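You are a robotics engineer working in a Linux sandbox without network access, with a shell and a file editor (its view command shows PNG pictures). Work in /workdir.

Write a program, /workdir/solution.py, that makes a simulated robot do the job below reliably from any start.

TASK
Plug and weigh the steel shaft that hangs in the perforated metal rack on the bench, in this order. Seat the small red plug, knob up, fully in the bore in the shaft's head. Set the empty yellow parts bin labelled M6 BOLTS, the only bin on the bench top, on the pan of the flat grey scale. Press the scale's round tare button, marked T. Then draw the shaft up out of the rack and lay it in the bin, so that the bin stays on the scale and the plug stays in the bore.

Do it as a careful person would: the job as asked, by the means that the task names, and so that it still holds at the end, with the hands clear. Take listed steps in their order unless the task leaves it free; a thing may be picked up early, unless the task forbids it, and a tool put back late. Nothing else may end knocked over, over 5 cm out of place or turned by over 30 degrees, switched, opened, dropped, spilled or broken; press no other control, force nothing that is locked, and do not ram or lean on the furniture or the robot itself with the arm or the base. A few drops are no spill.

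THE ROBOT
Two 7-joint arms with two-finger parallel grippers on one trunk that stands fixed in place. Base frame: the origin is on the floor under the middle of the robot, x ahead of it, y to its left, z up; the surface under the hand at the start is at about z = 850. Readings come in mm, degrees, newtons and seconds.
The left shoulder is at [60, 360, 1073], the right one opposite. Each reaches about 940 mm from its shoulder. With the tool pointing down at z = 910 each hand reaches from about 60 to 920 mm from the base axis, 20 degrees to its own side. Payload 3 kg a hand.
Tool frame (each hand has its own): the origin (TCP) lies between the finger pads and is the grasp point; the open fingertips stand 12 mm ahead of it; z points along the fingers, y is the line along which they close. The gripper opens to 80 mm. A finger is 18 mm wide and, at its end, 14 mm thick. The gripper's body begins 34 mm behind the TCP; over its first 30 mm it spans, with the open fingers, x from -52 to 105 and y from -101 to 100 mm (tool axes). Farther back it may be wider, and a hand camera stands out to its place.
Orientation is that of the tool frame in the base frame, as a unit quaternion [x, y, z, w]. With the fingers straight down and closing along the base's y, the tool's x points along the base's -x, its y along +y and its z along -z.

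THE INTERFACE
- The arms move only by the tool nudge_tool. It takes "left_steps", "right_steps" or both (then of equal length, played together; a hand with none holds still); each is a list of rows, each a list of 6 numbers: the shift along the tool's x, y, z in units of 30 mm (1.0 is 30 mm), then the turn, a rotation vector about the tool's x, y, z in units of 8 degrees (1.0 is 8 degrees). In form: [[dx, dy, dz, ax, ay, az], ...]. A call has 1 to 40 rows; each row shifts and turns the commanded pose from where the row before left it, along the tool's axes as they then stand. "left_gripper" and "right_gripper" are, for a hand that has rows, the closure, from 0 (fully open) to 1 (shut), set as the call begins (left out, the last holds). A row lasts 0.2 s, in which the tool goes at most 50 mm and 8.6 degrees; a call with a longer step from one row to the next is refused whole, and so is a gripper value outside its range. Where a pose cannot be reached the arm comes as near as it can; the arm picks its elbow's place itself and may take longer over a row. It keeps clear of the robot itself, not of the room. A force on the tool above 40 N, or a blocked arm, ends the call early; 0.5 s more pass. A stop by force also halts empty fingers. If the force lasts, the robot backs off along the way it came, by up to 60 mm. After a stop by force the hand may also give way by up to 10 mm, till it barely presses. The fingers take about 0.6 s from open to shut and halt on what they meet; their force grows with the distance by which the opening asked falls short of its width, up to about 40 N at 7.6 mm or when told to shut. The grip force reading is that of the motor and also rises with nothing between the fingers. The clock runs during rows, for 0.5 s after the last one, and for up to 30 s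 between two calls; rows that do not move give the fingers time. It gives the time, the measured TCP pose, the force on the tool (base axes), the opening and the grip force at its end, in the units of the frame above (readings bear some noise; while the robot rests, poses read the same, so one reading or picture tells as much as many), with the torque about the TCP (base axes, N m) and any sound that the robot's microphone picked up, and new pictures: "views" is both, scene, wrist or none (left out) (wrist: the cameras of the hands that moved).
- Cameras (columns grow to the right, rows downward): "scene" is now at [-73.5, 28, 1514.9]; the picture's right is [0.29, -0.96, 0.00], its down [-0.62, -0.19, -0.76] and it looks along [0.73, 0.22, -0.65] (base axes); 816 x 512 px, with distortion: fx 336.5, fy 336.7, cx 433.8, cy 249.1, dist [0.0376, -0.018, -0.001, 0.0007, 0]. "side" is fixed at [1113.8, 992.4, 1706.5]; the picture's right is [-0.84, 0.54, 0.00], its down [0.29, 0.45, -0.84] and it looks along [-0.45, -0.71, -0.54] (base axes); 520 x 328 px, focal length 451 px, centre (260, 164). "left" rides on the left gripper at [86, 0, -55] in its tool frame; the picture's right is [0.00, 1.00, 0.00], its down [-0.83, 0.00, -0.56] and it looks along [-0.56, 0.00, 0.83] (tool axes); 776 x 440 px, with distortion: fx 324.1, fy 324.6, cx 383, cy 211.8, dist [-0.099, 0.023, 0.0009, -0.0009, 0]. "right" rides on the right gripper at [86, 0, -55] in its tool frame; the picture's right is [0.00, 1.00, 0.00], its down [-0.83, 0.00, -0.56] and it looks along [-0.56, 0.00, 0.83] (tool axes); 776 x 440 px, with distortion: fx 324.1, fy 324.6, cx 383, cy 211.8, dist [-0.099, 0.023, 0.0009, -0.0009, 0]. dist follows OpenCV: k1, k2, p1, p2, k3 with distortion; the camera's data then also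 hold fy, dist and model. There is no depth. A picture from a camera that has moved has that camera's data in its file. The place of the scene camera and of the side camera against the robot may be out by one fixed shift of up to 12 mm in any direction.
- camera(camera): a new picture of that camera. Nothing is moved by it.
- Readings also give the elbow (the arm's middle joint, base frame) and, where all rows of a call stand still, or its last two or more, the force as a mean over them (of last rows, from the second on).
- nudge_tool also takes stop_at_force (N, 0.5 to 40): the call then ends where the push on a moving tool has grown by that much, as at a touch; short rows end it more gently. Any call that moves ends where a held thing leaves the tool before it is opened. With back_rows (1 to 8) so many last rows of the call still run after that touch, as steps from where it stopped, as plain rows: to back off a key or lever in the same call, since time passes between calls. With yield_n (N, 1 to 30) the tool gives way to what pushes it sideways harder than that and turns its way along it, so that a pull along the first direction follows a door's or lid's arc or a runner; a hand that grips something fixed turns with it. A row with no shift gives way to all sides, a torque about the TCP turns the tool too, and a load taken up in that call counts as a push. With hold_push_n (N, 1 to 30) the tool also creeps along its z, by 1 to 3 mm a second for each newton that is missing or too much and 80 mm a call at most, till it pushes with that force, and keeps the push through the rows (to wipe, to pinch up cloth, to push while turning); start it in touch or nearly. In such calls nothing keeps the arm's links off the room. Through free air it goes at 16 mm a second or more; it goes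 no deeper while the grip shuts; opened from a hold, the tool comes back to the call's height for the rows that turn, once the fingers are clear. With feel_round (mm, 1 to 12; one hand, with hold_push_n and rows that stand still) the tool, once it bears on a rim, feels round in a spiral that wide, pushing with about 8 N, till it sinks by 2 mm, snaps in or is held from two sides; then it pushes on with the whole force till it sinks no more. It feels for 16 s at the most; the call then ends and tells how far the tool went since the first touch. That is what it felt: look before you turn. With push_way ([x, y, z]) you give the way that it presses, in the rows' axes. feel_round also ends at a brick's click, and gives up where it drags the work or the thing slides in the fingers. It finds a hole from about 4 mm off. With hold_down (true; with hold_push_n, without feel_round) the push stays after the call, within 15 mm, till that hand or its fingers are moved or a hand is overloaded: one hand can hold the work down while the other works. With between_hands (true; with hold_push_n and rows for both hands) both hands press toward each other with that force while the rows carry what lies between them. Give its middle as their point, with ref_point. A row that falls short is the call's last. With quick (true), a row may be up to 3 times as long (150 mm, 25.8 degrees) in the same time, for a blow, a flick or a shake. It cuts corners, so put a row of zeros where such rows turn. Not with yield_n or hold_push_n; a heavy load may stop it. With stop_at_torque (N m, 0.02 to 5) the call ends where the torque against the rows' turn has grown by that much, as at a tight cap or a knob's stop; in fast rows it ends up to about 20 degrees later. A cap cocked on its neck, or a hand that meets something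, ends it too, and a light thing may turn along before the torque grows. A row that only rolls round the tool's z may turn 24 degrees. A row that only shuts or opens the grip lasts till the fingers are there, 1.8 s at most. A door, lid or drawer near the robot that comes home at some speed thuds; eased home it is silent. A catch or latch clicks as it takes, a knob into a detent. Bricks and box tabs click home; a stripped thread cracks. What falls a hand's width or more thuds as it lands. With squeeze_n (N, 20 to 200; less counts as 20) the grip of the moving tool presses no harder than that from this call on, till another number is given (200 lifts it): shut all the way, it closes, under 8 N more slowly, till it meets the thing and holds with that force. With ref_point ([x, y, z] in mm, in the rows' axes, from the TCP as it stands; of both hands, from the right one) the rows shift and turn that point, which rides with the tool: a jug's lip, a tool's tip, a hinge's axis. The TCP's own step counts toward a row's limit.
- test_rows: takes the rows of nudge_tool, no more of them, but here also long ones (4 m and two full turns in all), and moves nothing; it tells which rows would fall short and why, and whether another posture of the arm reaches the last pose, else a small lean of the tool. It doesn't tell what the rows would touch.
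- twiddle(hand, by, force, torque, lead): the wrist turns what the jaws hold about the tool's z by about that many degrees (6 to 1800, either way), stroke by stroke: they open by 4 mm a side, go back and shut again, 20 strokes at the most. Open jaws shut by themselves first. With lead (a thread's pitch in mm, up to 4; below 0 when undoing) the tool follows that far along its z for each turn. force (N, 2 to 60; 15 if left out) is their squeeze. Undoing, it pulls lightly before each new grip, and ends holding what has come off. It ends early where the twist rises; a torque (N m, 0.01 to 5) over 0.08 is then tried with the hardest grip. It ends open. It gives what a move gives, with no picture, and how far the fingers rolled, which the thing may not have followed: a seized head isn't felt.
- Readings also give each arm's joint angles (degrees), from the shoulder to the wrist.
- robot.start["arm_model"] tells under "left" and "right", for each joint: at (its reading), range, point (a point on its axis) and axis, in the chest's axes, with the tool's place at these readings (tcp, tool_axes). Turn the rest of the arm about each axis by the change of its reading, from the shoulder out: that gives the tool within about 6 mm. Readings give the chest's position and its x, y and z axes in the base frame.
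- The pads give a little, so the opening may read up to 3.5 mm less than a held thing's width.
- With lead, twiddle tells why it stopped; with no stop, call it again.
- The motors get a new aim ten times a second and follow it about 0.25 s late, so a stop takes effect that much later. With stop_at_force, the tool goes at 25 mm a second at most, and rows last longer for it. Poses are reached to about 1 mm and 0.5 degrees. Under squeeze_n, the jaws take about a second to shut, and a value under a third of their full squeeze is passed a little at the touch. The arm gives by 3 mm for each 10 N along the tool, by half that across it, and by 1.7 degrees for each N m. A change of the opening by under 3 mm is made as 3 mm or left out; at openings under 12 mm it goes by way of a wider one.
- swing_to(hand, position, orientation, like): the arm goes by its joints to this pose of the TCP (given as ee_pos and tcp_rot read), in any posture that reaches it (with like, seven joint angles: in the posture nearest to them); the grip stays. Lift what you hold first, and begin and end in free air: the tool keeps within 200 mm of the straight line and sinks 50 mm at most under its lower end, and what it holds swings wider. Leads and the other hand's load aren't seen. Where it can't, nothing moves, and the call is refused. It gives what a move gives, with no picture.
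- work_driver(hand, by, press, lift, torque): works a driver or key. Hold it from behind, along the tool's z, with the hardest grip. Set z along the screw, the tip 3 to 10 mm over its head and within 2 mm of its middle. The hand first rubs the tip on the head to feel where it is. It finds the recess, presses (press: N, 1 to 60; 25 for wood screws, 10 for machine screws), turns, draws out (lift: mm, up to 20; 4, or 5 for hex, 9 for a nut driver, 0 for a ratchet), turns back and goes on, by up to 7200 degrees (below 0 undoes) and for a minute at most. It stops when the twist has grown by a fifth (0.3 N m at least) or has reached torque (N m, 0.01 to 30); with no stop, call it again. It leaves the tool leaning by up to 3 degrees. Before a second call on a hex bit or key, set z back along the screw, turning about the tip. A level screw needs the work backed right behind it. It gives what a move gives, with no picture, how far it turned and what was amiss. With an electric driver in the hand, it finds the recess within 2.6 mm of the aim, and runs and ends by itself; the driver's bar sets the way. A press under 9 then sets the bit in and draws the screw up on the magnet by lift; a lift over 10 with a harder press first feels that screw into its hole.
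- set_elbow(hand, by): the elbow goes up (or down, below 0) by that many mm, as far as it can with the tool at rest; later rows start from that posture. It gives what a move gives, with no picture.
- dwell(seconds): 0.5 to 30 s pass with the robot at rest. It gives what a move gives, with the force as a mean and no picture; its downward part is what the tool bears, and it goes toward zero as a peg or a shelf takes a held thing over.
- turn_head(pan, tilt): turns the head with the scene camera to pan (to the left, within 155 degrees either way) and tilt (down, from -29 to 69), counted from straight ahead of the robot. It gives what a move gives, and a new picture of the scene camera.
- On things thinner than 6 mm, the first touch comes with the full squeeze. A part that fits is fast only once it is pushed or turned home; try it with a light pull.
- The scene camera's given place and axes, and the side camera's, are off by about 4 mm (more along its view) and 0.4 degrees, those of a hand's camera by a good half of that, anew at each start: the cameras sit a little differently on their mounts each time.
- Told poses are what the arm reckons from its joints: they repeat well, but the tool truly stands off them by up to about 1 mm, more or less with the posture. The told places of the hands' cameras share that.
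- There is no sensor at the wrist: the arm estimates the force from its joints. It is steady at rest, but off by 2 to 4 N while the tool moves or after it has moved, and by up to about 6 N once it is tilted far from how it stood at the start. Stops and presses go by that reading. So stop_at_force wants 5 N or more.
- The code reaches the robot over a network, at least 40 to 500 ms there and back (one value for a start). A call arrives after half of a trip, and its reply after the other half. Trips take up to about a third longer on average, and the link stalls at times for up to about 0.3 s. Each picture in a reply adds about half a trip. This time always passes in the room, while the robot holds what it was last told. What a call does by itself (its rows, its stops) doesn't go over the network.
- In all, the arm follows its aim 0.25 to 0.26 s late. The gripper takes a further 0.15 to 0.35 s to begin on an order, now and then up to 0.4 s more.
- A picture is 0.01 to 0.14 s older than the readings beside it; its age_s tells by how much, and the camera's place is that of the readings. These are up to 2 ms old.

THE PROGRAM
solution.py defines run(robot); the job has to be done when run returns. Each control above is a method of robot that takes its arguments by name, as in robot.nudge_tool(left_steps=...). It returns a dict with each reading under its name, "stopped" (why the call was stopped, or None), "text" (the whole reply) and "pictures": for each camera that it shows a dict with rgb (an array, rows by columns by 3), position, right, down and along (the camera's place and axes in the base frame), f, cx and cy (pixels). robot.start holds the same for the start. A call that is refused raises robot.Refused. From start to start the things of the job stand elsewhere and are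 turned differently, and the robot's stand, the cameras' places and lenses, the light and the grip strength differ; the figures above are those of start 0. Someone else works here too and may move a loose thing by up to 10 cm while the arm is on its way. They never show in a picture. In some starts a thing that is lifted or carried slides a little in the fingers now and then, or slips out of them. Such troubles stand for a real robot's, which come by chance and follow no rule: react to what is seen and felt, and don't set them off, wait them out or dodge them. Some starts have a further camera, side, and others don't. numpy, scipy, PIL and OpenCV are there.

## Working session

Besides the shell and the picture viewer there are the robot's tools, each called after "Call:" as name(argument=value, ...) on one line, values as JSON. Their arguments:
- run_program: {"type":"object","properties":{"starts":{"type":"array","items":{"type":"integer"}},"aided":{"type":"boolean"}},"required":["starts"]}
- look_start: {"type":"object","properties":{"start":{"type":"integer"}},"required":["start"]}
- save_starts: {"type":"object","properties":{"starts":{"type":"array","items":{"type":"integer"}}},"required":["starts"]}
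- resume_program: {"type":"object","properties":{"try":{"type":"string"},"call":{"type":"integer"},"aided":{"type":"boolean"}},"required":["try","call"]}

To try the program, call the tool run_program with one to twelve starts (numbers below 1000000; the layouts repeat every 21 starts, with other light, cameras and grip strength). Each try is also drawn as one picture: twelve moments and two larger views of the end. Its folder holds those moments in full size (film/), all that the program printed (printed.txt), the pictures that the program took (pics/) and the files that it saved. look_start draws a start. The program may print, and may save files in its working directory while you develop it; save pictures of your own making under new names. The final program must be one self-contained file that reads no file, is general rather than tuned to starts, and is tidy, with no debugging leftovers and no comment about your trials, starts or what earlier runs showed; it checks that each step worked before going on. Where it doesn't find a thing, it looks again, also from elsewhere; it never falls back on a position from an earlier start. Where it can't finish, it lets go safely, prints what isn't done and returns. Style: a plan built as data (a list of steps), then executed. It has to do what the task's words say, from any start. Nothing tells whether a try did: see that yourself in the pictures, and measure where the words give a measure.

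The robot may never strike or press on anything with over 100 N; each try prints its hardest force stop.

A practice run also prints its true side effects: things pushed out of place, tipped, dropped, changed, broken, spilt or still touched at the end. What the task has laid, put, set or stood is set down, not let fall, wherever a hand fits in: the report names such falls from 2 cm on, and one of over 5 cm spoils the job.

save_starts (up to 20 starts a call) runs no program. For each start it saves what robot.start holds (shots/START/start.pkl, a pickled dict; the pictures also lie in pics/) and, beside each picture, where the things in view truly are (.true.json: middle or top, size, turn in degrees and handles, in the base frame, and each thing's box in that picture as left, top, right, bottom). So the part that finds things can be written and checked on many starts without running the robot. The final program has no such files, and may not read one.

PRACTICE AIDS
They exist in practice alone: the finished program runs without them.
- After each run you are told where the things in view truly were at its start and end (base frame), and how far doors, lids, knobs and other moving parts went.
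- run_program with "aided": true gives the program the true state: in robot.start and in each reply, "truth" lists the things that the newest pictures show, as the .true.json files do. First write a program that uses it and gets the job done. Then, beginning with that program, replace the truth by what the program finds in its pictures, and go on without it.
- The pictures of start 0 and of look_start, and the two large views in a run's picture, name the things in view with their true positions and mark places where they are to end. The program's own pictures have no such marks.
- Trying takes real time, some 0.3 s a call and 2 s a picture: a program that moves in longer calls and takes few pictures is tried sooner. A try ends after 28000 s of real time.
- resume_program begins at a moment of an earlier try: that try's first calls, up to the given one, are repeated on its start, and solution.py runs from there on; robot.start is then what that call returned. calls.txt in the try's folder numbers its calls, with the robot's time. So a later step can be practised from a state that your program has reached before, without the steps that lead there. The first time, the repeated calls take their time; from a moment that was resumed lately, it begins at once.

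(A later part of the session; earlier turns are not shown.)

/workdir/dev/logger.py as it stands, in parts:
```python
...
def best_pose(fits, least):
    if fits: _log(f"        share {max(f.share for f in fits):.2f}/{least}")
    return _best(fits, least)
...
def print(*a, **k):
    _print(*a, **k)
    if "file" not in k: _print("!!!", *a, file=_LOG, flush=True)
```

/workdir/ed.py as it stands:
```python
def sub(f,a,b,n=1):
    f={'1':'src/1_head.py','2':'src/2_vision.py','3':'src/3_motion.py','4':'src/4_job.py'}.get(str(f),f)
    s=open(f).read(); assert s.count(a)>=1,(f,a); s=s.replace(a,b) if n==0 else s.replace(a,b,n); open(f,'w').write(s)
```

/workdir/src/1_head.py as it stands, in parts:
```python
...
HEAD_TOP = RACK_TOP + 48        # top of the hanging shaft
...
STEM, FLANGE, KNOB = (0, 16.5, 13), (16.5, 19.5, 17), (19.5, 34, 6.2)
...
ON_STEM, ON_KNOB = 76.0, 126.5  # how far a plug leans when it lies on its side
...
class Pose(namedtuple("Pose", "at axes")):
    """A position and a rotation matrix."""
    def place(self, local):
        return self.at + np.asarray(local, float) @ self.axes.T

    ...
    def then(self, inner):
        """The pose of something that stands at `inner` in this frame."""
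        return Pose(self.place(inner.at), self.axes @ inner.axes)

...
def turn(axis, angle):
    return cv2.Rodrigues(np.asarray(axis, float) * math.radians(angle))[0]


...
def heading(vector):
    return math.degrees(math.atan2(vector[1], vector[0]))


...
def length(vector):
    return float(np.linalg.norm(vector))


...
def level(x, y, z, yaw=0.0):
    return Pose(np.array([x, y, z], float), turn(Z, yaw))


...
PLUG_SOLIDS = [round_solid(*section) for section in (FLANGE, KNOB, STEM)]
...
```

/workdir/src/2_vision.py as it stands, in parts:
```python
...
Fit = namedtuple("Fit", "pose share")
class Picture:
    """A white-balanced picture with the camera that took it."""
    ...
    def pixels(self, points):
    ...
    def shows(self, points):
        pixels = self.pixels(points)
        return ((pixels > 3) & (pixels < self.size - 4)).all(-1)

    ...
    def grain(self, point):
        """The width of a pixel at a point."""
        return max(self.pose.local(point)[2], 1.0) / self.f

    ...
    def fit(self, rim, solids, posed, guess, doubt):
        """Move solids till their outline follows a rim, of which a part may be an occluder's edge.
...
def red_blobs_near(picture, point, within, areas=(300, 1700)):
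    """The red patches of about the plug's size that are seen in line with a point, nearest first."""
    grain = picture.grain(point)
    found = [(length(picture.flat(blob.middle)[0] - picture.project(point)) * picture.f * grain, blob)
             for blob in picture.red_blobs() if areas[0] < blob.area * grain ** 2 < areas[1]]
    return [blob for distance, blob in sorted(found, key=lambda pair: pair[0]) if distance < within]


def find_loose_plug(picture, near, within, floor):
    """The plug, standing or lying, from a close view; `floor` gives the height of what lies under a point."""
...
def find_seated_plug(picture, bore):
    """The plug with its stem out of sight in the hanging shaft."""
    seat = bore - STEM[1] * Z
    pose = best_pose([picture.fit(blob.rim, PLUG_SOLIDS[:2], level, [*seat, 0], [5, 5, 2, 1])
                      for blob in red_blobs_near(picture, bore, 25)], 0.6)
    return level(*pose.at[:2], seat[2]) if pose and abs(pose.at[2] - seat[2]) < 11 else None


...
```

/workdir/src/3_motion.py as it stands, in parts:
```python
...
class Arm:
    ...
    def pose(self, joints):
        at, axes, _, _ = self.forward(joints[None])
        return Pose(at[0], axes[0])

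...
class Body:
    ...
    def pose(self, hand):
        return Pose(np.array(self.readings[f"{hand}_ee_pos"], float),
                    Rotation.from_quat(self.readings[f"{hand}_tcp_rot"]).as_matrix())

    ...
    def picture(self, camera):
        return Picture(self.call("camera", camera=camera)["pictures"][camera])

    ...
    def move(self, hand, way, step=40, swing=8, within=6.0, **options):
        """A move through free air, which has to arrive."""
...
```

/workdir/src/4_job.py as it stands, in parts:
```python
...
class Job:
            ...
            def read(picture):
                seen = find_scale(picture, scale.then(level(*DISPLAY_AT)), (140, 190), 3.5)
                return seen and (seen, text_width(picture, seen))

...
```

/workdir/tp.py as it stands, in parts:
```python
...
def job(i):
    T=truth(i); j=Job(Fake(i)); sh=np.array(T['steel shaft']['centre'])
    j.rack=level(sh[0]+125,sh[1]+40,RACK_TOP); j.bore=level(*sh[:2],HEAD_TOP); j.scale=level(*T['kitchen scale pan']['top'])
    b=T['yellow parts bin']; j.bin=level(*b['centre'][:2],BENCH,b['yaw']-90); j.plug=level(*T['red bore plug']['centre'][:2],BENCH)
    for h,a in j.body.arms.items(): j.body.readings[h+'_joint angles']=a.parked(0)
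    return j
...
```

```bash
cd /workdir && ls runs/037_start0/pics | grep png | head -30; sed -n 1,80p runs/037_start0/log.txt | cut -c1-220
```

```text
000_left.png
000_right.png
000_scene.png
000_side.png
003_scene.png
006_left.png
008_left.png
015_right.png
023_left.png
029_left.png
037_left.png
045_scene.png
047_left.png
052_left.png
058_left.png
062_scene.png
066_left.png
071_left.png
077_left.png
081_scene.png
083_left.png
088_left.png
094_left.png
098_scene.png
100_left.png
105_left.png
110_left.png
114_scene.png
116_left.png
121_left.png
  1 t=2 travel>travel>swing l [ 269.6  360.3 1681.5] F[0.  0.6 0.5] g79.9 dJ1
  2 t=5 travel>travel>swing r [ 269.4 -360.3 1681.6] F[ 1.2  0.1 -1.8] g79.9 dJ0
  3 t=6 survey>overview>head_picture turn_head {'pan': 17.2, 'tilt': 40.5}
        share 0.28/0.2
      find_rack -> [935. 225. 990.] yaw 0.0 (0.3s)
      find_scale -> [619.5 -32.  868. ] yaw 0.0 (1.0s)
        share 0.96/0.65
      find_bin -> [604.5 336.1 850. ] yaw 82.6 (0.1s)
  4 t=11 travel>travel>swing l [ 790.9  247.3 1175.4] F[-0.3  2.9  1.1] g79.9 dJ1
  5 t=11 view_bore>inspect>picture camera {'camera': 'left'}
      find_bore -> [ 800.   179.7 1038. ] yaw 0.0 (0.1s)
  6 t=14 travel>travel>swing l [ 525.3  -27.4 1039.3] F[-0.5  1.   0.8] g79.9 dJ0
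  7 t=14 close_up>inspect>picture camera {'camera': 'left'}
      find_scale -> [621.5 -32.  868. ] yaw 0.0 (0.7s)
      text_width -> 29.0 (0.0s)
  8 t=19 travel>swing>swing l [ 546.5  173.8 1418.1] F[0.  2.1 0.8] g79.9 dJ0
  9 t=22 travel>travel>swing l [ 270.6  359.9 1681.3] F[-1.2  0.1 -0.1] g79.9 dJ0
 10 t=24 travel>swing>swing r [ 583.4 -324.3 1405.9] F[ 0.2  0.6 -0.5] g79.9 dJ2
 11 t=26 travel>travel>swing r [ 649.4 -282.2 1008.5] F[-0.6  1.1  0.7] g79.9 dJ0
 12 t=26 close_up>inspect>picture camera {'camera': 'right'}
      find_loose_plug -> [ 637.8 -282.4  850. ] yaw -0.0 (0.1s)
      choose(168) -> ('left', 19, 'hold=-180/150@[ 0.   0.  35.9] pick=-23 goal=bore put=-14 lean=0 steep=0 slant=0') (0.8s)
 13 t=31 travel>swing>swing r [ 584.3 -325.5 1405.2] F[-2.1  0.  -0.8] g79.9 dJ1
 14 t=33 travel>travel>swing r [ 270.8 -359.2 1681.2] F[ 0.   0.5 -2. ] g79.9 dJ1
 15 t=38 travel>travel>swing l [ 800.4  179.5 1157.4] F[0.3 1.6 0.1] g79.9 dJ2
 16 t=38 sight_bore>begin>can_follow test ok
 17 t=40 seat_plug>sight_bore>move l [ 800.   179.6 1087.7] F[0.2 2.2 1.2] g79.9 |J15,24,-1,94,1,32,-180|
 18 t=40 seat_plug>sight_bore>picture camera {'camera': 'left'}
      find_bore -> [ 800.1  181.1 1038. ] yaw 0.0 (0.0s)
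 19 t=42 seat_plug>sight_bore>rise l [ 799.8  180.1 1157.4] F[-0.8  1.2  0.1] g79.9 |J14,21,-1,87,0,41,-180|
 20 t=45 travel>travel>swing l [ 638.2 -283.6  986.2] F[ 1.2  2.7 -0.8] g79.9 dJ2
 21 t=45 hover_over_plug>begin>can_follow test ok
 22 t=47 take_plug>hover_over_plug>move l [ 637.9 -281.5  919.4] F[ 0.1  1.  -0.1] g50.0 |J51,59,-3,58,-17,37,-141|
 23 t=47 take_plug>hover_over_plug>picture camera {'camera': 'left'}
      find_loose_plug -> [ 636.3 -281.4  850. ] yaw 0.0 (0.1s)
 24 t=49 seat_plug>take_plug>move l [ 636.7 -280.8  912.1] F[-0.1  0.5  1.1] g50.0 |J51,59,-3,59,-18,36,-141|
 25 t=51 seat_plug>take_plug>feel l [ 636.  -281.5  885.5] F[-1.4  0.9  2. ] g50.0 |J51,62,-4,58,-18,35,-140|
 26 t=54 take_plug>grasp>grip l [ 636.  -281.5  885.5] F[-1.4  1.   1.9] g10.6 |J51,62,-4,58,-18,35,-140|
 27 t=58 _drop>carry>move l [ 800.8  181.4 1086.9] F[-0.3  2.1  0.2] g10.5 |J16,24,-3,94,2,32,-182|
 28 t=60 seat_plug>insert_plug>rise l [ 800.8  181.2 1117. ] F[ 0.4  0.8 -0.8] g10.9 |J16,23,-3,91,2,36,-181|
 29 t=60 seat_plug>insert_plug>picture camera {'camera': 'left'}
        share 0.93/0.4
      find_held_plug -> [ 802.3  180.8 1081.3] yaw -13.8 lean 1.4 (0.1s)
 30 t=62 _drop>carry>move l [ 801.7  182.4 1092.8] F[-0.2  0.5  0.6] g10.9 |J9,24,4,94,17,32,-190|
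 31 t=64 insert_plug>_drop>grip l [ 801.6  182.3 1092.8] F[0.2 0.5 0.7] g30.0 |J8,24,5,94,17,32,-190|
 32 t=66 insert_plug>_drop>grip l [ 801.6  182.3 1092.8] F[0.3 0.5 0.7] g30.0 |J8,24,5,94,17,32,-190|
!!! seat the plug in the shaft's bore: hook: dropped at [ 2.6 -2.   8.5]
 33 t=70 travel>swing>swing l [ 637.   270.3 1483.8] F[-0.3  0.5 -0.1] g30.0 dJ4
 34 t=73 travel>travel>swing l [ 269.2  360.1 1681.3] F[ 1.   1.1 -1. ] g30.0 dJ0
 35 t=75 views>overview>head_picture turn_head {'pan': 17.2, 'tilt': 40.5}
 36 t=79 travel>travel>swing l [ 782.9  241.5 1165.9] F[-1.9  2.9  1.6] g30.0 dJ2
 37 t=79 close_up>inspect>picture camera {'camera': 'left'}
        share 0.85/0.6
      find_seated_plug -> [ 796.2  180.3 1021.5] yaw 0.0 (0.1s)
      choose(168) -> ('left', 17, 'hold=-180/150@[ 0.   0.  35.9] pick=36 goal=bore put=-14 lean=0 steep=1 slant=0') (0.6s)
 38 t=87 travel>travel>swing l [ 800.5  181.1 1157.3] F[-0.1  1.6  0.1] g30.0 dJ1
 39 t=87 sight_bore>begin>can_follow test ok
 40 t=90 seat_plug>sight_bore>move l [ 800.   180.5 1087.2] F[-0.2  1.7  0.6] g79.9 |J-0,25,16,94,-11,33,-173|
 41 t=90 seat_plug>sight_bore>picture camera {'camera': 'left'}
      find_bore -> None (0.0s)
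 42 t=92 seat_plug>sight_bore>rise l [ 799.8  180.5 1157.8] F[ 0.1  1.  -1.4] g79.9 |J-1,22,18,87,-9,42,-175|
 43 t=95 travel>travel>swing l [ 796.3  180.4 1157.6] F[ 2.1 -0.5 -1.2] g79.9 dJ3
 44 t=95 hover_over_plug>begin>can_follow test ok
 45 t=97 take_plug>hover_over_plug>move l [ 796.7  180.  1090.8] F[ 0.9 -1.1  1.4] g50.0 |J19,29,-1,81,-29,55,-112|
 46 t=97 take_plug>hover_over_plug>picture camera {'camera': 'left'}
        share 0.43/0.6
      find_seated_plug -> None (0.1s)
        share 0.48/0.55
      find_loose_plug -> None (1.0s)
!!! seat the plug in the shaft's bore: the plug is not where it was
 47 t=101 travel>swing>swing l [ 630.3  312.2 1482. ] F[-0.2 -0.2 -0.4] g50.0 dJ5
 48 t=104 travel>travel>swing l [ 270.2  359.7 1681.8] F[ 0.   1.6 -1. ] g50.0 dJ1
 49 t=105 views>overview>head_picture turn_head {'pan': 17.2, 'tilt': 40.5}
 50 t=109 travel>swing>swing l [ 600.4  312.1 1495.6] F[ 0.6  0.5 -0.5] g50.0 dJ2
 51 t=111 travel>travel>swing l [ 755.4  135.1 1166.6] F[ 1.5  0.  -0.3] g50.0 dJ1
 52 t=111 close_up>inspect>picture camera {'camera': 'left'}
        share 0.85/0.6
      find_seated_plug -> [ 795.9  183.7 1021.5] yaw 0.0 (0.1s)
      choose(168) -> ('left', 20, 'hold=-180/150@[ 0.   0.  35.9] pick=12 goal=bore put=-14 lean=0 steep=1 slant=0') (0.5s)
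 53 t=116 travel>travel>swing l [ 799.6  180.9 1157.1] F[ 0.5  2.  -0.6] g50.0 dJ2
```

```bash
cd /workdir && for s in 0 5 6 10; do ls runs/037_start$s/pics | grep png | sed -n 12,15p | tr '\n' ' '; echo; done; cat > /tmp/crop.py <<'E'
import sys,cv2,numpy as np,json,glob
sys.path.insert(0,'/workdir')
from tp import *
from PIL import Image
def load(f):
    d=json.load(open(f[:-4]+'.json')); d['rgb']=np.array(Image.open(f).convert('RGB')); return Picture(d)
rows=[]
for s in (0,5,6,10):
    j=job(s); row=[]
    for f in sorted(glob.glob(f'runs/037_start{s}/pics/*t.png')):
        n=int(f.split('/')[-1][:3])
        p=load(f)
        if n>40 and length(p.pose.at-j.bore.at)<300 and p.shows(j.bore.at[None]).all() and len(row)<6:
            u,v=p.pixels(j.bore.at+8*Z).astype(int); r=int(45/p.grain(j.bore.at))
            im=cv2.copyMakeBorder(cv2.imread(f),200,200,200,200,0)[v+200-r:v+200+r,u+200-r:u+200+r]
            im=cv2.resize(im,(240,240),interpolation=cv2.INTER_CUBIC); cv2.putText(im,f'{s} {f.split("/")[-1]}',(3,12),0,0.45,(0,255,0),1); row.append(im)
    rows.append(np.hstack(row))
cv2.imwrite('/workdir/v/tilt.png',np.vstack(rows))
E
python3 /tmp/crop.py
```

```text
045_scene.png 047_left.png 052_left.png 058_left.png 
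046_scene.png 048_left.png 053_left.png 059_left.png 
047_scene.png 049_left.png 054_left.png 060_left.png 
041_left.png 050_scene.png 052_left.png 057_left.png 
```

View /workdir/v/tilt.png

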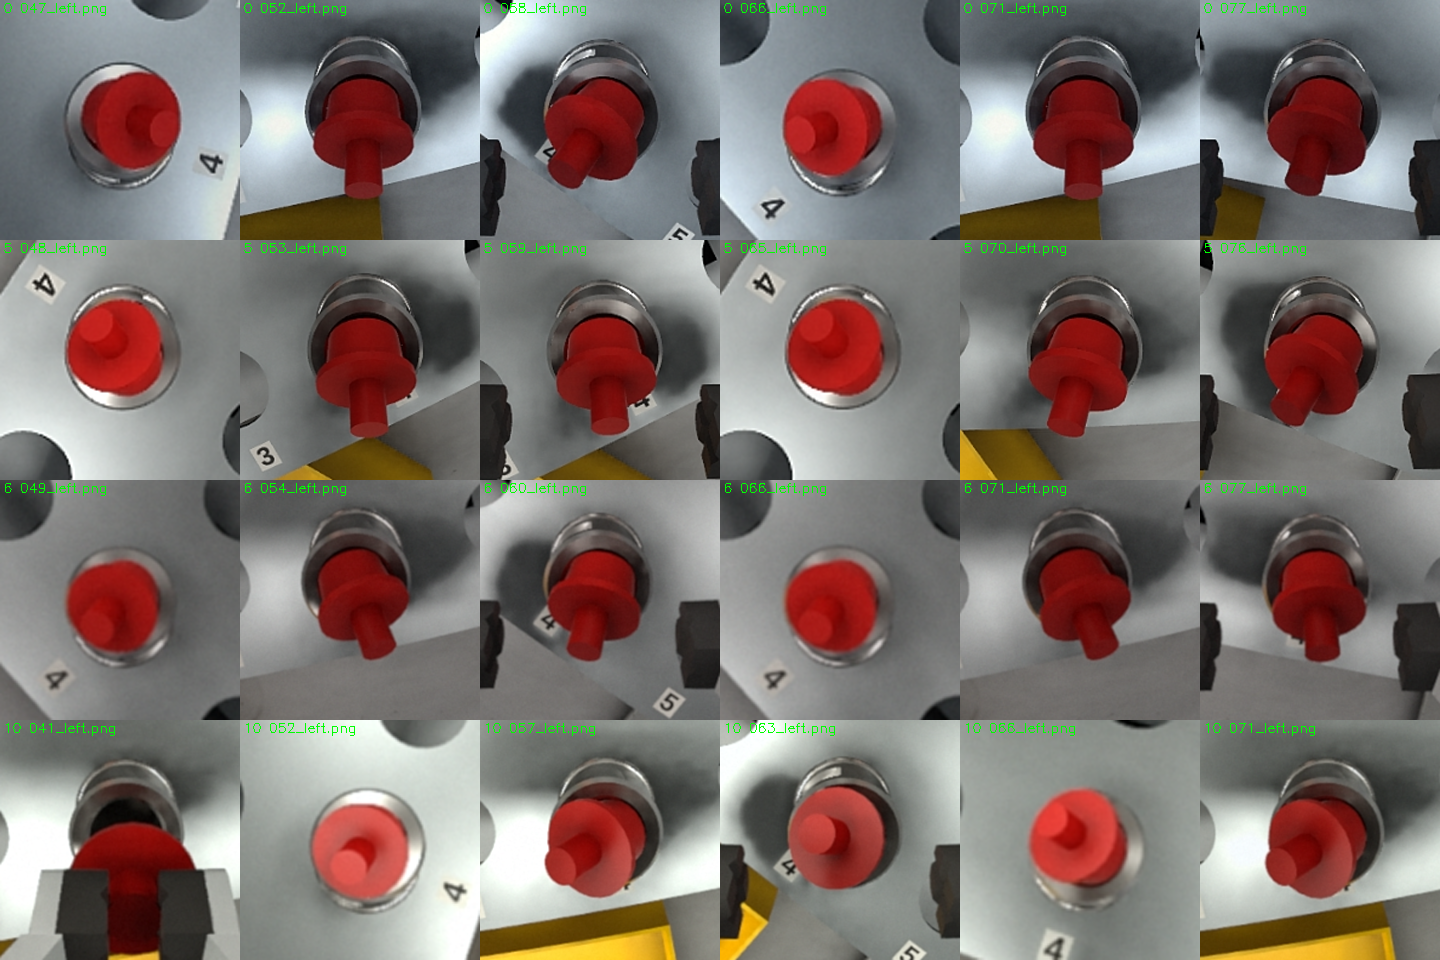

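```bash
cd /workdir && ls runs/037_start0 && cat > /tmp/t2.py <<'E'
import sys,cv2,numpy as np,json,glob,time
sys.path.insert(0,'/workdir')
from tp import *
from PIL import Image
def load(f):
    d=json.load(open(f[:-4]+'.json')); d['rgb']=np.array(Image.open(f).convert('RGB')); return Picture(d)
def leaning(x,y,z,a,b): return Pose(np.array([x,y,z]),turn([a,b,0],1))
for s in (0,5,6,10):
    j=job(s); k=0
    for f in sorted(glob.glob(f'runs/037_start{s}/pics/*t.png')):
        n=int(f.split('/')[-1][:3])
        p=load(f); bore=j.bore.at
        if n>42 and length(p.pose.at-j.bore.at)<300 and p.shows(j.bore.at[None]).all() and k<9:
            k+=1; t=time.time()
            for blob in red_blobs_near(p,bore,30)[:1]:
                fits=[p.fit(blob.rim,PLUG_SOLIDS,leaning,[*(bore-3*Z),*l],[3,3,2,15,15]) for l in ((20,0),(-20,0),(0,20),(0,-20))]
                se=p.fit(blob.rim,PLUG_SOLIDS[:2],level,[*(bore-STEM[1]*Z),0],[5,5,2,1])
                b=max(fits,key=lambda f:f.share)
                print(s,f[-12:],round(length(p.pose.at-bore)),'seat %.2f'%se.share,(se.pose.at-bore).round(1),'lean %.2f'%b.share,(b.pose.at-bore).round(1),round(b.pose.lean),round(heading(b.pose.axes[:,2])),'knob',(b.pose.place(30*Z)-bore).round(1),round(time.time()-t,1))
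E
python3 /tmp/t2.py
```

```text
calls.txt
film
film.png
log.txt
pics
printed.txt
solution.py
0 047_left.png 230 seat 0.85 [-3.8 -1.7 -9.7] lean 0.96 [ 3.8 -3.3 -4.5] 32 168 knob [-11.9   0.1  20.8] 0.2
0 052_left.png 147 seat 0.40 [ 0.  -0.9 -2.3] lean 0.74 [ 5.8 -2.3  1.6] 38 167 knob [-12.2   1.9  25.2] 0.3
0 058_left.png 150 seat 0.43 [-0.7  1.3 -0.8] lean 0.86 [ 4.9 -0.8 -0. ] 36 169 knob [-12.5   2.6  24.2] 0.3
0 066_left.png 231 seat 0.85 [-4.1  1.7 -9.9] lean 0.91 [-7.8 -0.8 -4.9] 15 32 knob [-1.3  3.3 24.1] 0.2
0 071_left.png 148 seat 0.39 [-0.1 -0.9 -2.3] lean 0.71 [ 5.7 -2.3  1.6] 38 167 knob [-12.4   2.   25.1] 0.3
0 077_left.png 150 seat 0.42 [-0.4  0.5 -1.7] lean 0.79 [ 5.3 -1.4  0.7] 37 166 knob [-12.2   2.8  24.7] 0.3
0 083_left.png 230 seat 0.83 [-3.6  1.3 -9.6] lean 0.90 [-7.5 -1.3 -4.8] 16 33 knob [-0.5  3.2 24.1] 0.3
0 088_left.png 148 seat 0.39 [-0.2 -0.9 -2.4] lean 0.74 [ 5.6 -2.4  1.2] 38 167 knob [-12.6   1.9  24.8] 0.3
0 094_left.png 150 seat 0.40 [-0.4 -0.7 -2.8] lean 0.75 [ 5.6 -2.3  0.9] 38 167 knob [-12.4   2.   24.5] 0.3
5 048_left.png 230 seat 0.84 [ -4.3   3.1 -11.5] lean 0.90 [-4.6  8.2 -6.5] 19 -88 knob [-4.4 -1.7 21.8] 0.2
5 053_left.png 148 seat 0.39 [-0.3 -1.4 -2.6] lean 0.77 [ 5.3 -3.7  0.6] 39 158 knob [-12.3   3.5  23.8] 0.3
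5 059_left.png 150 seat 0.40 [-0.6 -0.9 -3.2] lean 0.80 [ 5.4 -3.4  0.4] 39 158 knob [-12.3   3.6  23.6] 0.3
5 065_left.png 230 seat 0.84 [ -4.2   2.9 -11.6] lean 0.91 [-4.8  8.1 -6.6] 19 -85 knob [-4.  -1.8 21.7] 0.3
5 070_left.png 146 seat 0.37 [ 0.5 -0.5 -2.4] lean 0.77 [ 6.  -3.   0.7] 40 159 knob [-11.8   4.   23.8] 0.3
5 076_left.png 150 seat 0.39 [ 0.4  1.8 -1.5] lean 0.84 [ 6.  -1.3 -0.5] 38 160 knob [-11.3   5.1  23.2] 0.3
5 081_left.png 230 seat 0.85 [ -4.3   3.1 -11.5] lean 0.91 [-4.4  8.2 -6.5] 19 -91 knob [-4.6 -1.5 21.8] 0.2
5 086_left.png 147 seat 0.34 [ 0.1 -0.2 -3.9] lean 0.78 [ 5.9 -2.8  0.4] 40 159 knob [-11.9   4.   23.6] 0.3
5 092_left.png 151 seat 0.42 [-0.7  3.6 -0.2] lean 0.88 [ 5.6 -0.8 -1. ] 38 161 knob [-11.8   5.3  22.7] 0.3
6 049_left.png 230 seat 0.86 [ -2.    1.9 -18.2] lean 0.92 [  5.8   4.3 -12.3] 33 -162 knob [-9.8 -0.8 12.8] 0.3
6 054_left.png 149 seat 0.39 [ 2.   0.3 -8.9] lean 0.79 [ 7.4  2.8 -7.1] 39 -162 knob [-10.7  -2.9  16.1] 0.4
6 060_left.png 151 seat 0.45 [ -0.1   1.8 -10.3] lean 0.78 [ 5.7  3.3 -8.1] 37 -163 knob [-11.7  -2.   15.8] 0.3
6 066_left.png 230 seat 0.86 [ -2.3   2.1 -18.2] lean 0.92 [  5.4   4.5 -12.1] 33 -161 knob [-10.1  -0.7  13.1] 0.3
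6 071_left.png 149 seat 0.40 [ 1.8  0.2 -9.4] lean 0.77 [ 7.3  2.5 -7.2] 39 -162 knob [-10.7  -3.3  16.1] 0.3
6 077_left.png 151 seat 0.43 [  0.6   1.3 -11.3] lean 0.77 [ 6.3  3.5 -8.3] 38 -162 knob [-11.3  -2.2  15.3] 0.3
6 083_left.png 231 seat 0.76 [ -0.2  -2.1 -15.2] lean 0.90 [  7.    0.1 -12. ] 35 -161 knob [-9.3 -5.5 12.6] 0.3
6 088_left.png 149 seat 0.39 [ 1.9  0.5 -9.4] lean 0.80 [ 7.4  3.  -7.4] 40 -162 knob [-10.8  -2.8  15.7] 0.4
6 093_left.png 151 seat 0.41 [ 1.3  0.  -9.9] lean 0.79 [ 7.   2.6 -8.1] 38 -163 knob [-10.9  -2.8  15.4] 0.3
10 052_left.png 230 seat 0.92 [ -0.5   3.1 -11.6] lean 0.97 [-2.6 -4.4 -5.4] 31 76 knob [ 1.1 10.5 20.4] 0.2
10 057_left.png 147 seat 0.54 [ 2.5  0.9 -0.6] lean 0.83 [ 0.3 -5.3 -1.7] 30 86 knob [ 1.4  9.5 24.4] 0.3
10 063_left.png 152 seat 0.62 [ 2.3  3.4 -2.9] lean 0.90 [-3.8  5.8 -1.6] 23 -19 knob [ 7.2  1.9 26.1] 0.2
10 066_left.png 271 seat 0.85 [  0.8   1.6 -12.3] lean 0.96 [-1.  -5.  -5.7] 28 76 knob [ 2.5  8.8 20.8] 0.2
10 071_left.png 148 seat 0.57 [ 2.1  0.9 -1.2] lean 0.84 [ 0.1 -5.3 -2. ] 30 86 knob [ 1.2  9.5 24.1] 0.3
10 077_left.png 151 seat 0.57 [ 1.3  1.8 -8.2] lean 0.63 [-1.3 -4.8 -3.4] 27 63 knob [ 4.9  7.4 23.3] 0.3
10 083_left.png 231 seat 0.64 [ 0.8  1.3 -7. ] lean 0.96 [ 0.3 -5.  -5.2] 31 82 knob [ 2.4 10.5 20.4] 0.2
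10 088_left.png 147 seat 0.52 [ 2.5  0.8 -0.7] lean 0.77 [ 0.6 -5.4 -1.1] 29 85 knob [ 1.9  9.2 25.1] 0.3
10 094_left.png 151 seat 0.59 [ 2.4  1.1 -1.2] lean 0.79 [ 0.1 -5.3 -2. ] 30 85 knob [ 1.4  9.6 23.9] 0.3
```

```bash
cd /workdir && cat > /tmp/t2.py <<'E'
import sys,cv2,numpy as np,json,glob,time,re
sys.path.insert(0,'/workdir')
from tp import *
from PIL import Image
def load(f):
    d=json.load(open(f[:-4]+'.json')); d['rgb']=np.array(Image.open(f).convert('RGB')); return Picture(d)
def leaning(x,y,z,yaw,lean):
    axes=turn(turn(Z,yaw)@Y,lean)
    return Pose(np.array([x,y,z])-9.5*axes[:,2],axes)
def bore_of(d):
    m=re.findall(r'find_bore -> \[\s*([-\d.]+)\s+([-\d.]+)',open(d+'/log.txt').read())
    return np.array([float(m[1][0]),float(m[1][1]),HEAD_TOP])
def show(d,f,bore):
    p=load(f)
    for blob in red_blobs_near(p,bore,25)[:1]:
        fits=[p.fit(blob.rim,PLUG_SOLIDS,leaning,[*(bore+6*Z),y,33],[1.5,1.5,2,60,4]) for y in range(0,360,90)]
        se=p.fit(blob.rim,PLUG_SOLIDS[:2],level,[*(bore-STEM[1]*Z),0],[5,5,2,1])
        b=max(fits,key=lambda f:f.share)
        print(d[5:],f[-12:],round(length(p.pose.at-bore)),'seat %.2f'%se.share,(se.pose.at-bore).round(1),'lean %.2f'%b.share,(b.pose.place(9.5*Z)-bore).round(1),round(b.pose.lean),round(heading(b.pose.axes[:,2])),'knob',(b.pose.place(30*Z)-bore).round(1))
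for s in (0,5,6,10):
    d=f'runs/037_start{s}'; bore=bore_of(d); k=0; print(bore, job(s).bore.at)
    for f in sorted(glob.glob(d+'/pics/*t.png')):
        n=int(f.split('/')[-1][:3]); p=load(f)
        if n>42 and length(p.pose.at-bore)<300 and k<7:
            k+=1; show(d,f,bore)
for d in sorted(glob.glob('runs/035_start*')):
    bore=bore_of(d)
    for f in sorted(glob.glob(d+'/pics/0[4-9]*t.png')):
        p=load(f)
        if length(p.pose.at-bore)<300: show(d,f,bore)
E
python3 /tmp/t2.py
```

```text
[ 800.1  181.1 1038. ] [ 800.  182. 1038.]
037_start0 047_left.png 230 seat 0.85 [-3.9 -0.8 -9.7] lean 0.95 [-1.2 -1.2  3.8] 33 169 knob [-12.2   1.   20.9]
037_start0 052_left.png 147 seat 0.40 [-0.1 -0.  -2.3] lean 0.73 [ 0.1 -0.1  9.2] 38 167 knob [-12.3   2.7  25.3]
037_start0 058_left.png 150 seat 0.43 [-0.8  2.2 -0.8] lean 0.86 [-0.7  1.2  7.7] 36 169 knob [-12.5   3.6  24.3]
037_start0 066_left.png 231 seat 0.85 [-4.2  2.6 -9.9] lean 0.96 [-1.6  1.8  3.8] 33 166 knob [-12.4   4.4  21.1]
037_start0 071_left.png 148 seat 0.39 [-0.2  0.  -2.3] lean 0.71 [-0.1 -0.1  9.2] 38 166 knob [-12.5   2.9  25.3]
037_start0 077_left.png 150 seat 0.42 [-0.5  1.4 -1.7] lean 0.79 [-0.3  0.9  8.4] 37 166 knob [-12.3   3.8  24.8]
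037_start0 083_left.png 230 seat 0.83 [-3.7  2.2 -9.6] lean 0.96 [-1.1  1.5  3.8] 33 167 knob [-12.    3.9  21.1]
[ 600.4   80.3 1038. ] [ 600.   82. 1038.]
037_start5 048_left.png 230 seat 0.84 [ -4.7   4.7 -11.5] lean 0.97 [-1.9  3.6  1.9] 35 158 knob [-12.9   8.1  18.7]
037_start5 053_left.png 147 seat 0.39 [-0.7  0.3 -2.6] lean 0.77 [-0.6  0.2  8.2] 39 158 knob [-12.7   5.1  24. ]
037_start5 059_left.png 149 seat 0.40 [-1.   0.8 -3.2] lean 0.79 [-0.5  0.5  8. ] 39 158 knob [-12.6   5.3  23.8]
037_start5 065_left.png 230 seat 0.84 [ -4.6   4.6 -11.6] lean 0.97 [-1.8  3.4  1.9] 36 157 knob [-12.8   8.1  18.6]
037_start5 070_left.png 146 seat 0.37 [ 0.1  1.2 -2.4] lean 0.77 [0.1 0.9 8.2] 40 159 knob [-12.1   5.6  24. ]
037_start5 076_left.png 150 seat 0.39 [ 0.   3.5 -1.5] lean 0.84 [0.2 2.4 7.1] 38 160 knob [-11.7   6.8  23.3]
037_start5 081_left.png 230 seat 0.85 [ -4.7   4.8 -11.5] lean 0.97 [-1.9  3.6  2. ] 36 157 knob [-12.8   8.3  18.7]
[ 804.3  182.8 1038. ] [ 800.  182. 1038.]
037_start6 049_left.png 230 seat 0.86 [ -6.3   1.1 -18.3] lean 0.92 [-3.4  1.9 -4.1] 33 -162 knob [-14.   -1.6  13.1]
037_start6 054_left.png 148 seat 0.39 [-2.3 -0.5 -8.9] lean 0.78 [-2.5  0.1  0.6] 39 -162 knob [-14.8  -3.8  16.5]
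037_start6 060_left.png 150 seat 0.45 [ -4.4   1.  -10.2] lean 0.77 [-4.   0.9 -0.1] 37 -163 knob [-15.8  -2.7  16.2]
037_start6 066_left.png 230 seat 0.86 [ -6.6   1.3 -18.2] lean 0.92 [-3.8  2.  -4. ] 33 -161 knob [-14.3  -1.5  13.3]
037_start6 071_left.png 148 seat 0.40 [-2.5 -0.6 -9.3] lean 0.76 [-2.5 -0.2  0.5] 39 -162 knob [-14.8  -4.1  16.5]
037_start6 077_left.png 150 seat 0.43 [ -3.7   0.5 -11.2] lean 0.76 [-3.4  0.9 -0.4] 38 -162 knob [-15.4  -3.   15.8]
037_start6 083_left.png 231 seat 0.76 [ -4.5  -2.9 -15.2] lean 0.89 [-2.4 -2.3 -3.5] 35 -162 knob [-13.5  -6.   13.4]
[ 749.7  230.2 1038. ] [ 750.  232. 1038.]
037_start10 052_left.png 231 seat 0.92 [ -0.2   4.9 -11.6] lean 0.97 [-1.1  2.1  2.7] 31 76 knob [ 1.5 12.4 20.3]
037_start10 057_left.png 147 seat 0.54 [ 2.8  2.7 -0.6] lean 0.83 [0.9 1.2 6.5] 30 86 knob [ 1.7 11.4 24.3]
037_start10 063_left.png 152 seat 0.62 [ 2.6  5.2 -2.9] lean 0.90 [-0.3  6.3  7.2] 25 -17 knob [ 7.9  3.8 25.9]
037_start10 066_left.png 271 seat 0.85 [  1.1   3.4 -12.3] lean 0.96 [0.4 1.1 3.1] 30 76 knob [ 2.8 11.1 20.8]
037_start10 071_left.png 148 seat 0.57 [ 2.4  2.7 -1.2] lean 0.85 [0.7 1.2 6.2] 30 86 knob [ 1.4 11.3 24. ]
037_start10 077_left.png 151 seat 0.57 [ 1.6  3.6 -8.2] lean 0.69 [1.2 0.9 4.9] 28 74 knob [ 3.9 10.2 22.9]
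037_start10 083_left.png 231 seat 0.64 [ 1.1  3.1 -7. ] lean 0.95 [1.2 1.6 3.3] 31 82 knob [ 2.6 12.2 20.8]
035_start120 44_right.png 205 seat 0.97 [  0.5  -0.9 -15.5] lean 0.95 [-1.4  2.8 -3. ] 37 -61 knob [ 4.6 -8.1 13.3]
035_start120 97_right.png 183 seat 0.97 [ -3.2  -0.7 -15.6] lean 0.93 [ 1.   1.7 -4. ] 42 -150 knob [-10.9  -5.1  11.3]
035_start59 041_left.png 177 seat 0.22 [-10.2   0.9   1.6] lean 0.37 [-5.2  0.3 33.9] 42 174 knob [-18.9   1.8  49.1]
035_start59 053_left.png 215 seat 0.97 [ -0.2   0.4 -17.7] lean 0.95 [-3.3  0.6 -3.1] 32 -6 knob [ 7.4 -0.5 14.3]
035_start60 040_left.png 174 seat 0.20 [-8.7  4.7  4. ] lean 0.37 [-6.2  2.9 27.7] 43 161 knob [-19.4   7.5  42.8]
035_start60 052_left.png 214 seat 0.97 [ -0.1  -0.4 -13.4] lean 0.96 [-3.2  0.4  1. ] 33 -13 knob [ 7.8 -2.2 18.1]
035_start61 051_left.png 215 seat 0.97 [ -1.6   0.6 -21.3] lean 0.91 [-2.   3.4 -6.4] 28 -70 knob [ 1.4 -5.6 11.8]
035_start62 042_left.png 174 seat 0.22 [-7.7  2.8  4.4] lean 0.37 [-4.4  2.  30.9] 38 163 knob [-16.6   5.6  47. ]
035_start62 055_left.png 215 seat 0.97 [ -0.9  -0.5 -17.1] lean 0.95 [-3.2  1.6 -2.6] 31 -37 knob [ 5.2 -4.8 15. ]
035_start63 050_left.png 215 seat 0.96 [ -1.5   0.2 -20.3] lean 0.93 [-3.1  2.6 -5.7] 29 -46 knob [ 3.7 -4.4 12.3]
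035_start65 44_right.png 213 seat 0.95 [  0.2  -0.3 -16.9] lean 0.95 [-1.5 -3.  -2.5] 32 56 knob [ 4.6  6.  14.9]
035_start66 040_left.png 174 seat 0.25 [-8.6  0.9  7.2] lean 0.38 [-6.7  1.1 27.6] 37 -163 knob [-18.6  -2.5  44. ]
035_start66 052_left.png 214 seat 0.97 [ -1.   -0.2 -18.9] lean 0.94 [-3.6 -1.7 -4.2] 32 27 knob [ 5.9  3.2 13.3]
035_start67 064_left.png 180 seat 0.23 [ 1.3 -0.9 -2.7] lean 0.38 [ 2.9 -1.2 28.3] 52 165 knob [-12.6   3.1  41. ]
035_start67 075_left.png 220 seat 0.97 [ -0.3   0.  -17.8] lean 0.95 [-1.5  2.4 -3.1] 23 -58 knob [ 2.8 -4.4 15.8]
035_start68 040_left.png 176 seat 0.25 [-10.3   4.    2.1] lean 0.38 [-6.5  2.2 30.9] 42 150 knob [-18.5   9.1  46.1]
035_start68 052_left.png 215 seat 0.96 [ -0.8   0.  -18.4] lean 0.94 [-3.1  2.2 -3.7] 33 -39 knob [ 5.5 -4.8 13.5]
035_start69 050_left.png 215 seat 0.96 [ -1.   -0.4 -18.8] lean 0.94 [-2.8  1.9 -4.4] 29 -44 knob [ 4.3 -5.1 13.5]
035_start69 099_left.png 183 seat 0.98 [  0.9  -0.5 -20.2] lean 0.91 [ 5.7 -0.3 -8. ] 43 -177 knob [-8.2 -1.   7. ]
035_start70 060_left.png 181 seat 0.19 [-0.8 -2.8 -0.3] lean 0.38 [ 1.3 -2.1 38.2] 52 -167 knob [-14.5  -5.9  50.7]
035_start70 072_left.png 220 seat 0.96 [ -0.8  -0.2 -14.5] lean 0.97 [-1.8  2.2 -0.1] 22 -59 knob [ 2.2 -4.3 18.9]
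```

```bash
cd /workdir && rm -rf src_bak3 && cp -r src src_bak3 && cat > /tmp/e.py <<'E'
from ed import sub
sub(1,'''ON_STEM, ON_KNOB = 76.0, 126.5  # how far a plug leans when it lies on its side
''','''ON_STEM, ON_KNOB = 76.0, 126.5  # how far a plug leans when it lies on its side
IN_MOUTH = 35.0                 # and when it has caught in the bore's mouth
''')
sub(2,'''def red_blobs_near(''','''def caught_plug(x, y, z, yaw, lean):
    """A plug with an edge of its stem in a bore whose mouth is at x, y, z, and its knob leaning toward yaw."""
    axes = turn(turn(Z, yaw) @ Y, lean)
    return Pose(np.array([x, y, z + 6]) - 9.5 * axes[:, 2], axes)


def red_blobs_near(''')
sub(2,'''def find_seated_plug(picture, bore):
    """The plug with its stem out of sight in the hanging shaft."""
    seat = bore - STEM[1] * Z
    pose = best_pose([picture.fit(blob.rim, PLUG_SOLIDS[:2], level, [*seat, 0], [5, 5, 2, 1])
                      for blob in red_blobs_near(picture, bore, 25)], 0.6)
    return level(*pose.at[:2], seat[2]) if pose and abs(pose.at[2] - seat[2]) < 11 else None
''','''def find_plug_in_bore(picture, bore):
    """The plug in the hanging shaft: seated, with its stem out of sight, or caught askew in the bore's mouth."""
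    seat, fits = bore - STEM[1] * Z, []
    for blob in red_blobs_near(picture, bore, 25):
        pose, share = picture.fit(blob.rim, PLUG_SOLIDS[:2], level, [*seat, 0], [5, 5, 2, 1])
        if abs(pose.at[2] - seat[2]) < 11:
            fits.append(Fit(level(*pose.at[:2], seat[2]), share))
        for yaw in range(0, 360, 90):
            pose, share = picture.fit(blob.rim, PLUG_SOLIDS, caught_plug, [*bore, yaw, IN_MOUTH], [1.5, 1.5, 2, 60, 4])
            mouth = pose.place(9.5 * Z)[:2]
            if abs(pose.lean - IN_MOUTH) < 10 and length(mouth - bore[:2]) < 6:
                fits.append(Fit(caught_plug(*mouth, bore[2], heading(pose.axes[:, 2]), pose.lean), share - 0.04))
    return best_pose(fits, 0.6)
''')
sub(4,'''        seated = length((known.at - self.bore.at)[:2]) < within and find_seated_plug(picture, self.bore.at)
        return seated or find_loose_plug(picture, known.at, within, self.floor)
''','''        in_bore = length((known.at - self.bore.at)[:2]) < within and find_plug_in_bore(picture, self.bore.at)
        return in_bore or find_loose_plug(picture, known.at, within, self.floor)

    def knob_is_up(self):
        return self.plug.lean < (IN_MOUTH + ON_STEM) / 2
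''')
sub(4,'''        standing = self.plug.lean < 20
        grip = (level(*self.plug.at, move.pick) if standing else self.plug).then(move.hold)
''','''        grip = self.plug.then(level(0, 0, 0, move.pick)).then(move.hold)
''')
sub(4,'''        if self.plug.lean < 20:
            stages''','''        if self.knob_is_up():
            stages''')
sub(4,"KNOB_GAP if self.plug.lean < 20 else","KNOB_GAP if self.knob_is_up() else")
sub(4,'''        seen = find_seated_plug(self.body.picture(self.route.hand), self.bore.at)
        if seen is None or length((seen.at - self.bore.at)[:2]) > 6:''','''        seen = find_plug_in_bore(self.body.picture(self.route.hand), self.bore.at)
        if seen is None or seen.lean > 1 or length((seen.at - self.bore.at)[:2]) > 6:''')
E
PYTHONPATH=. python3 /tmp/e.py; grep -n "find_seated_plug" -r src dev tp.py; cat dev/logger.py | head -70; cat tp.py | head -40
```

```text
# ---- dev logger
import sys, time, traceback
np.set_printoptions(precision=1, suppress=True, linewidth=220)
_LOG = open("log.txt", "w")
_T = {}
_N = [0]
def _log(*a):
    print(*a, file=_LOG, flush=True)
def _p(p):
    if p is None: return "None"
    return f"{p.at} yaw {p.yaw:.1f}" + ("" if p.lean < 0.3 else f" lean {p.lean:.1f}")
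_NAMES = {'red bore plug': 'plug', 'steel shaft': 'shaft', 'yellow parts bin': 'bin', 'kitchen scale pan': 'pan'}
def _truth(r):
    for t in r.get("truth") or []:
        n = _NAMES.get(t.get("name"))
        if n:
            v = (np.round(t.get("centre", t.get("top")), 1).tolist(), t.get("yaw"), t.get("tilt"))
            old = _T.get(n)
            if old is None or length(np.array(old[0]) - v[0]) > 0.9 or abs((old[1] or 0) - (v[1] or 0)) > 1:
                _log("          TRUE", n, *v)
                _T[n] = v
_call = Body.call
def _logged(self, control, **a):
    if not _N[0]: _truth(self.robot.start)
    _N[0] += 1
    try:
        r = _call(self, control, **a)
    except Setback as e:
        _log("  REFUSED", control, e); raise
    who = [f.name for f in traceback.extract_stack()[:-1] if f.name not in ("call", "nudge", "follow", "run", "perform", "<module>", "wrapped", "_logged", "<lambda>")][-3:]
    h = a.get("hand") or next((k[:-6] for k in a if k.endswith("_steps")), None)
    s = f"{_N[0]:3d} t={self.readings.get('clock', 0):.0f} {'>'.join(who)}"
    if control == "test_rows":
        s += " test " + str(r.get(h + " hand would fall short", "ok"))[:230]
    elif h:
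        p = self.pose(h)
        s += f" {h[0]} {p.at} F{np.array(r[h + '_force'])} g{r[h + '_finger_gap']}"
        if control == "swing_to": s += f" dJ{abs(self.joints(h) - a["like"]).max():.0f}"
        else: s += " |J" + ",".join(f"{v:.0f}" for v in self.joints(h)) + "|"
        if r["stopped"]: s += " STOP " + r["stopped"][:110]
        i = r["text"].find("heard")
        if i >= 0: s += " " + r["text"][i:i + 60].split("\n")[0]
    else:
        s += f" {control} {a}"
    _log(s); _truth(r)
    return r
Body.call = _logged
def _wrap(name):
    f = globals()[name]
    def wrapped(*a, **k):
        t = time.process_time(); r = f(*a, **k)
        _log(f"      {name} -> {_p(r) if isinstance(r, Pose) else r} ({time.process_time() - t:.1f}s)")
        return r
    globals()[name] = wrapped
for _n in [n for n in list(globals()) if n.startswith(("find_", "refit_")) or n in ("text_width", "shows_laid_plug")]:
    _wrap(_n)
_best = best_pose
def best_pose(fits, least):
    if fits: _log(f"        share {max(f.share for f in fits):.2f}/{least}")
    return _best(fits, least)
_choose = Body.choose
def _chosen(self, options, *a, **k):
    t = time.process_time(); r = _choose(self, options, *a, **k)
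    if r is None or r.choice is not None:
        _log(f"      choose({len(options)}) ->", r and (r.hand, round(r.score), " ".join(f"{k}={v:.0f}" if isinstance(v, (float, int)) else f"{k}={v.yaw:.0f}/{v.lean:.0f}@{v.at}" if isinstance(v, Pose) else f"{k}={v}" for k, v in r.choice._asdict().items())), f"({time.process_time() - t:.1f}s)")
    return r
Body.choose = _chosen
_print = print
# offline planner test with true places
import json,pickle,glob,time,sys
exec(''.join(open(f).read() for f in sorted(glob.glob('src/[1234]*.py'))))
np.set_printoptions(precision=1,suppress=True,linewidth=200)
def truth(i):
    T={}
    for f in glob.glob(f'shots/{i}/pics/*.true.json'):
        for t in json.load(open(f))['things']: T[t['name']]=t
    return T
class Fake:
    def __init__(s,i): s.start=pickle.load(open(f'shots/{i}/start.pkl','rb'))
def job(i):
    T=truth(i); j=Job(Fake(i)); sh=np.array(T['steel shaft']['centre'])
    j.rack=level(sh[0]+125,sh[1]+40,RACK_TOP); j.bore=level(*sh[:2],HEAD_TOP); j.scale=level(*T['kitchen scale pan']['top'])
    b=T['yellow parts bin']; j.bin=level(*b['centre'][:2],BENCH,b['yaw']-90); j.plug=level(*T['red bore plug']['centre'][:2],BENCH)
    for h,a in j.body.arms.items(): j.body.readings[h+'_joint angles']=a.parked(0)
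    return j
def show(r):
    if r is None: return 'NONE'
    return r.hand[0]+' %.0f '%r.score+' '.join(f'{k}={v:.0f}' if isinstance(v,(float,int)) else f'{k}={v.yaw:.0f}/{v.lean:.0f}@{v.at[2]:.0f}' if isinstance(v,Pose) else f'{k}={v}' for k,v in (r.choice._asdict().items() if r.choice else []))
def tryit(f):
    try: return f()
    except Setback as e: return None
if __name__=='__main__':
  for i in map(int,sys.argv[1:]) if sys.argv[1:] else range(21):
    j=job(i); t=time.time(); r=tryit(j.plug_route); print(i,j.bore.at[:2],'PLUG',show(r),'%.1fs'%(time.time()-t))
    if r and r.choice.goal=='pan': j.plug=j.scale; print('      then',show(tryit(j.plug_route)))
    print('    LAY',[show(j.shaft_route(j.scale.then(level(*BIN_AT,lip)))) for lip in (90,-90)])
    for k in range(3):
        t=time.time(); r=tryit(j.bin_route); print('    BIN %.0f'%j.bin.yaw,show(r),'%.1fs'%(time.time()-t))
        if r is None: break
        j.bin=r.choice.goal
        if j.bin.at[2]>860: break
    aims = [(pointing(j.scale.yaw + aside, tilt, spin), abs(aside) / 5 + abs(tilt - 30) / 10) for aside, tilt, spin in itertools.product((0, 8, -8), (22, 28, 35, 45), (0, 180))]
    print('    TARE',show(j.body.choose([Option(hand, j.tare_way(axes), cost, None) for hand in SIDE for axes, cost in aims], j.blocks("scale"))))
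```

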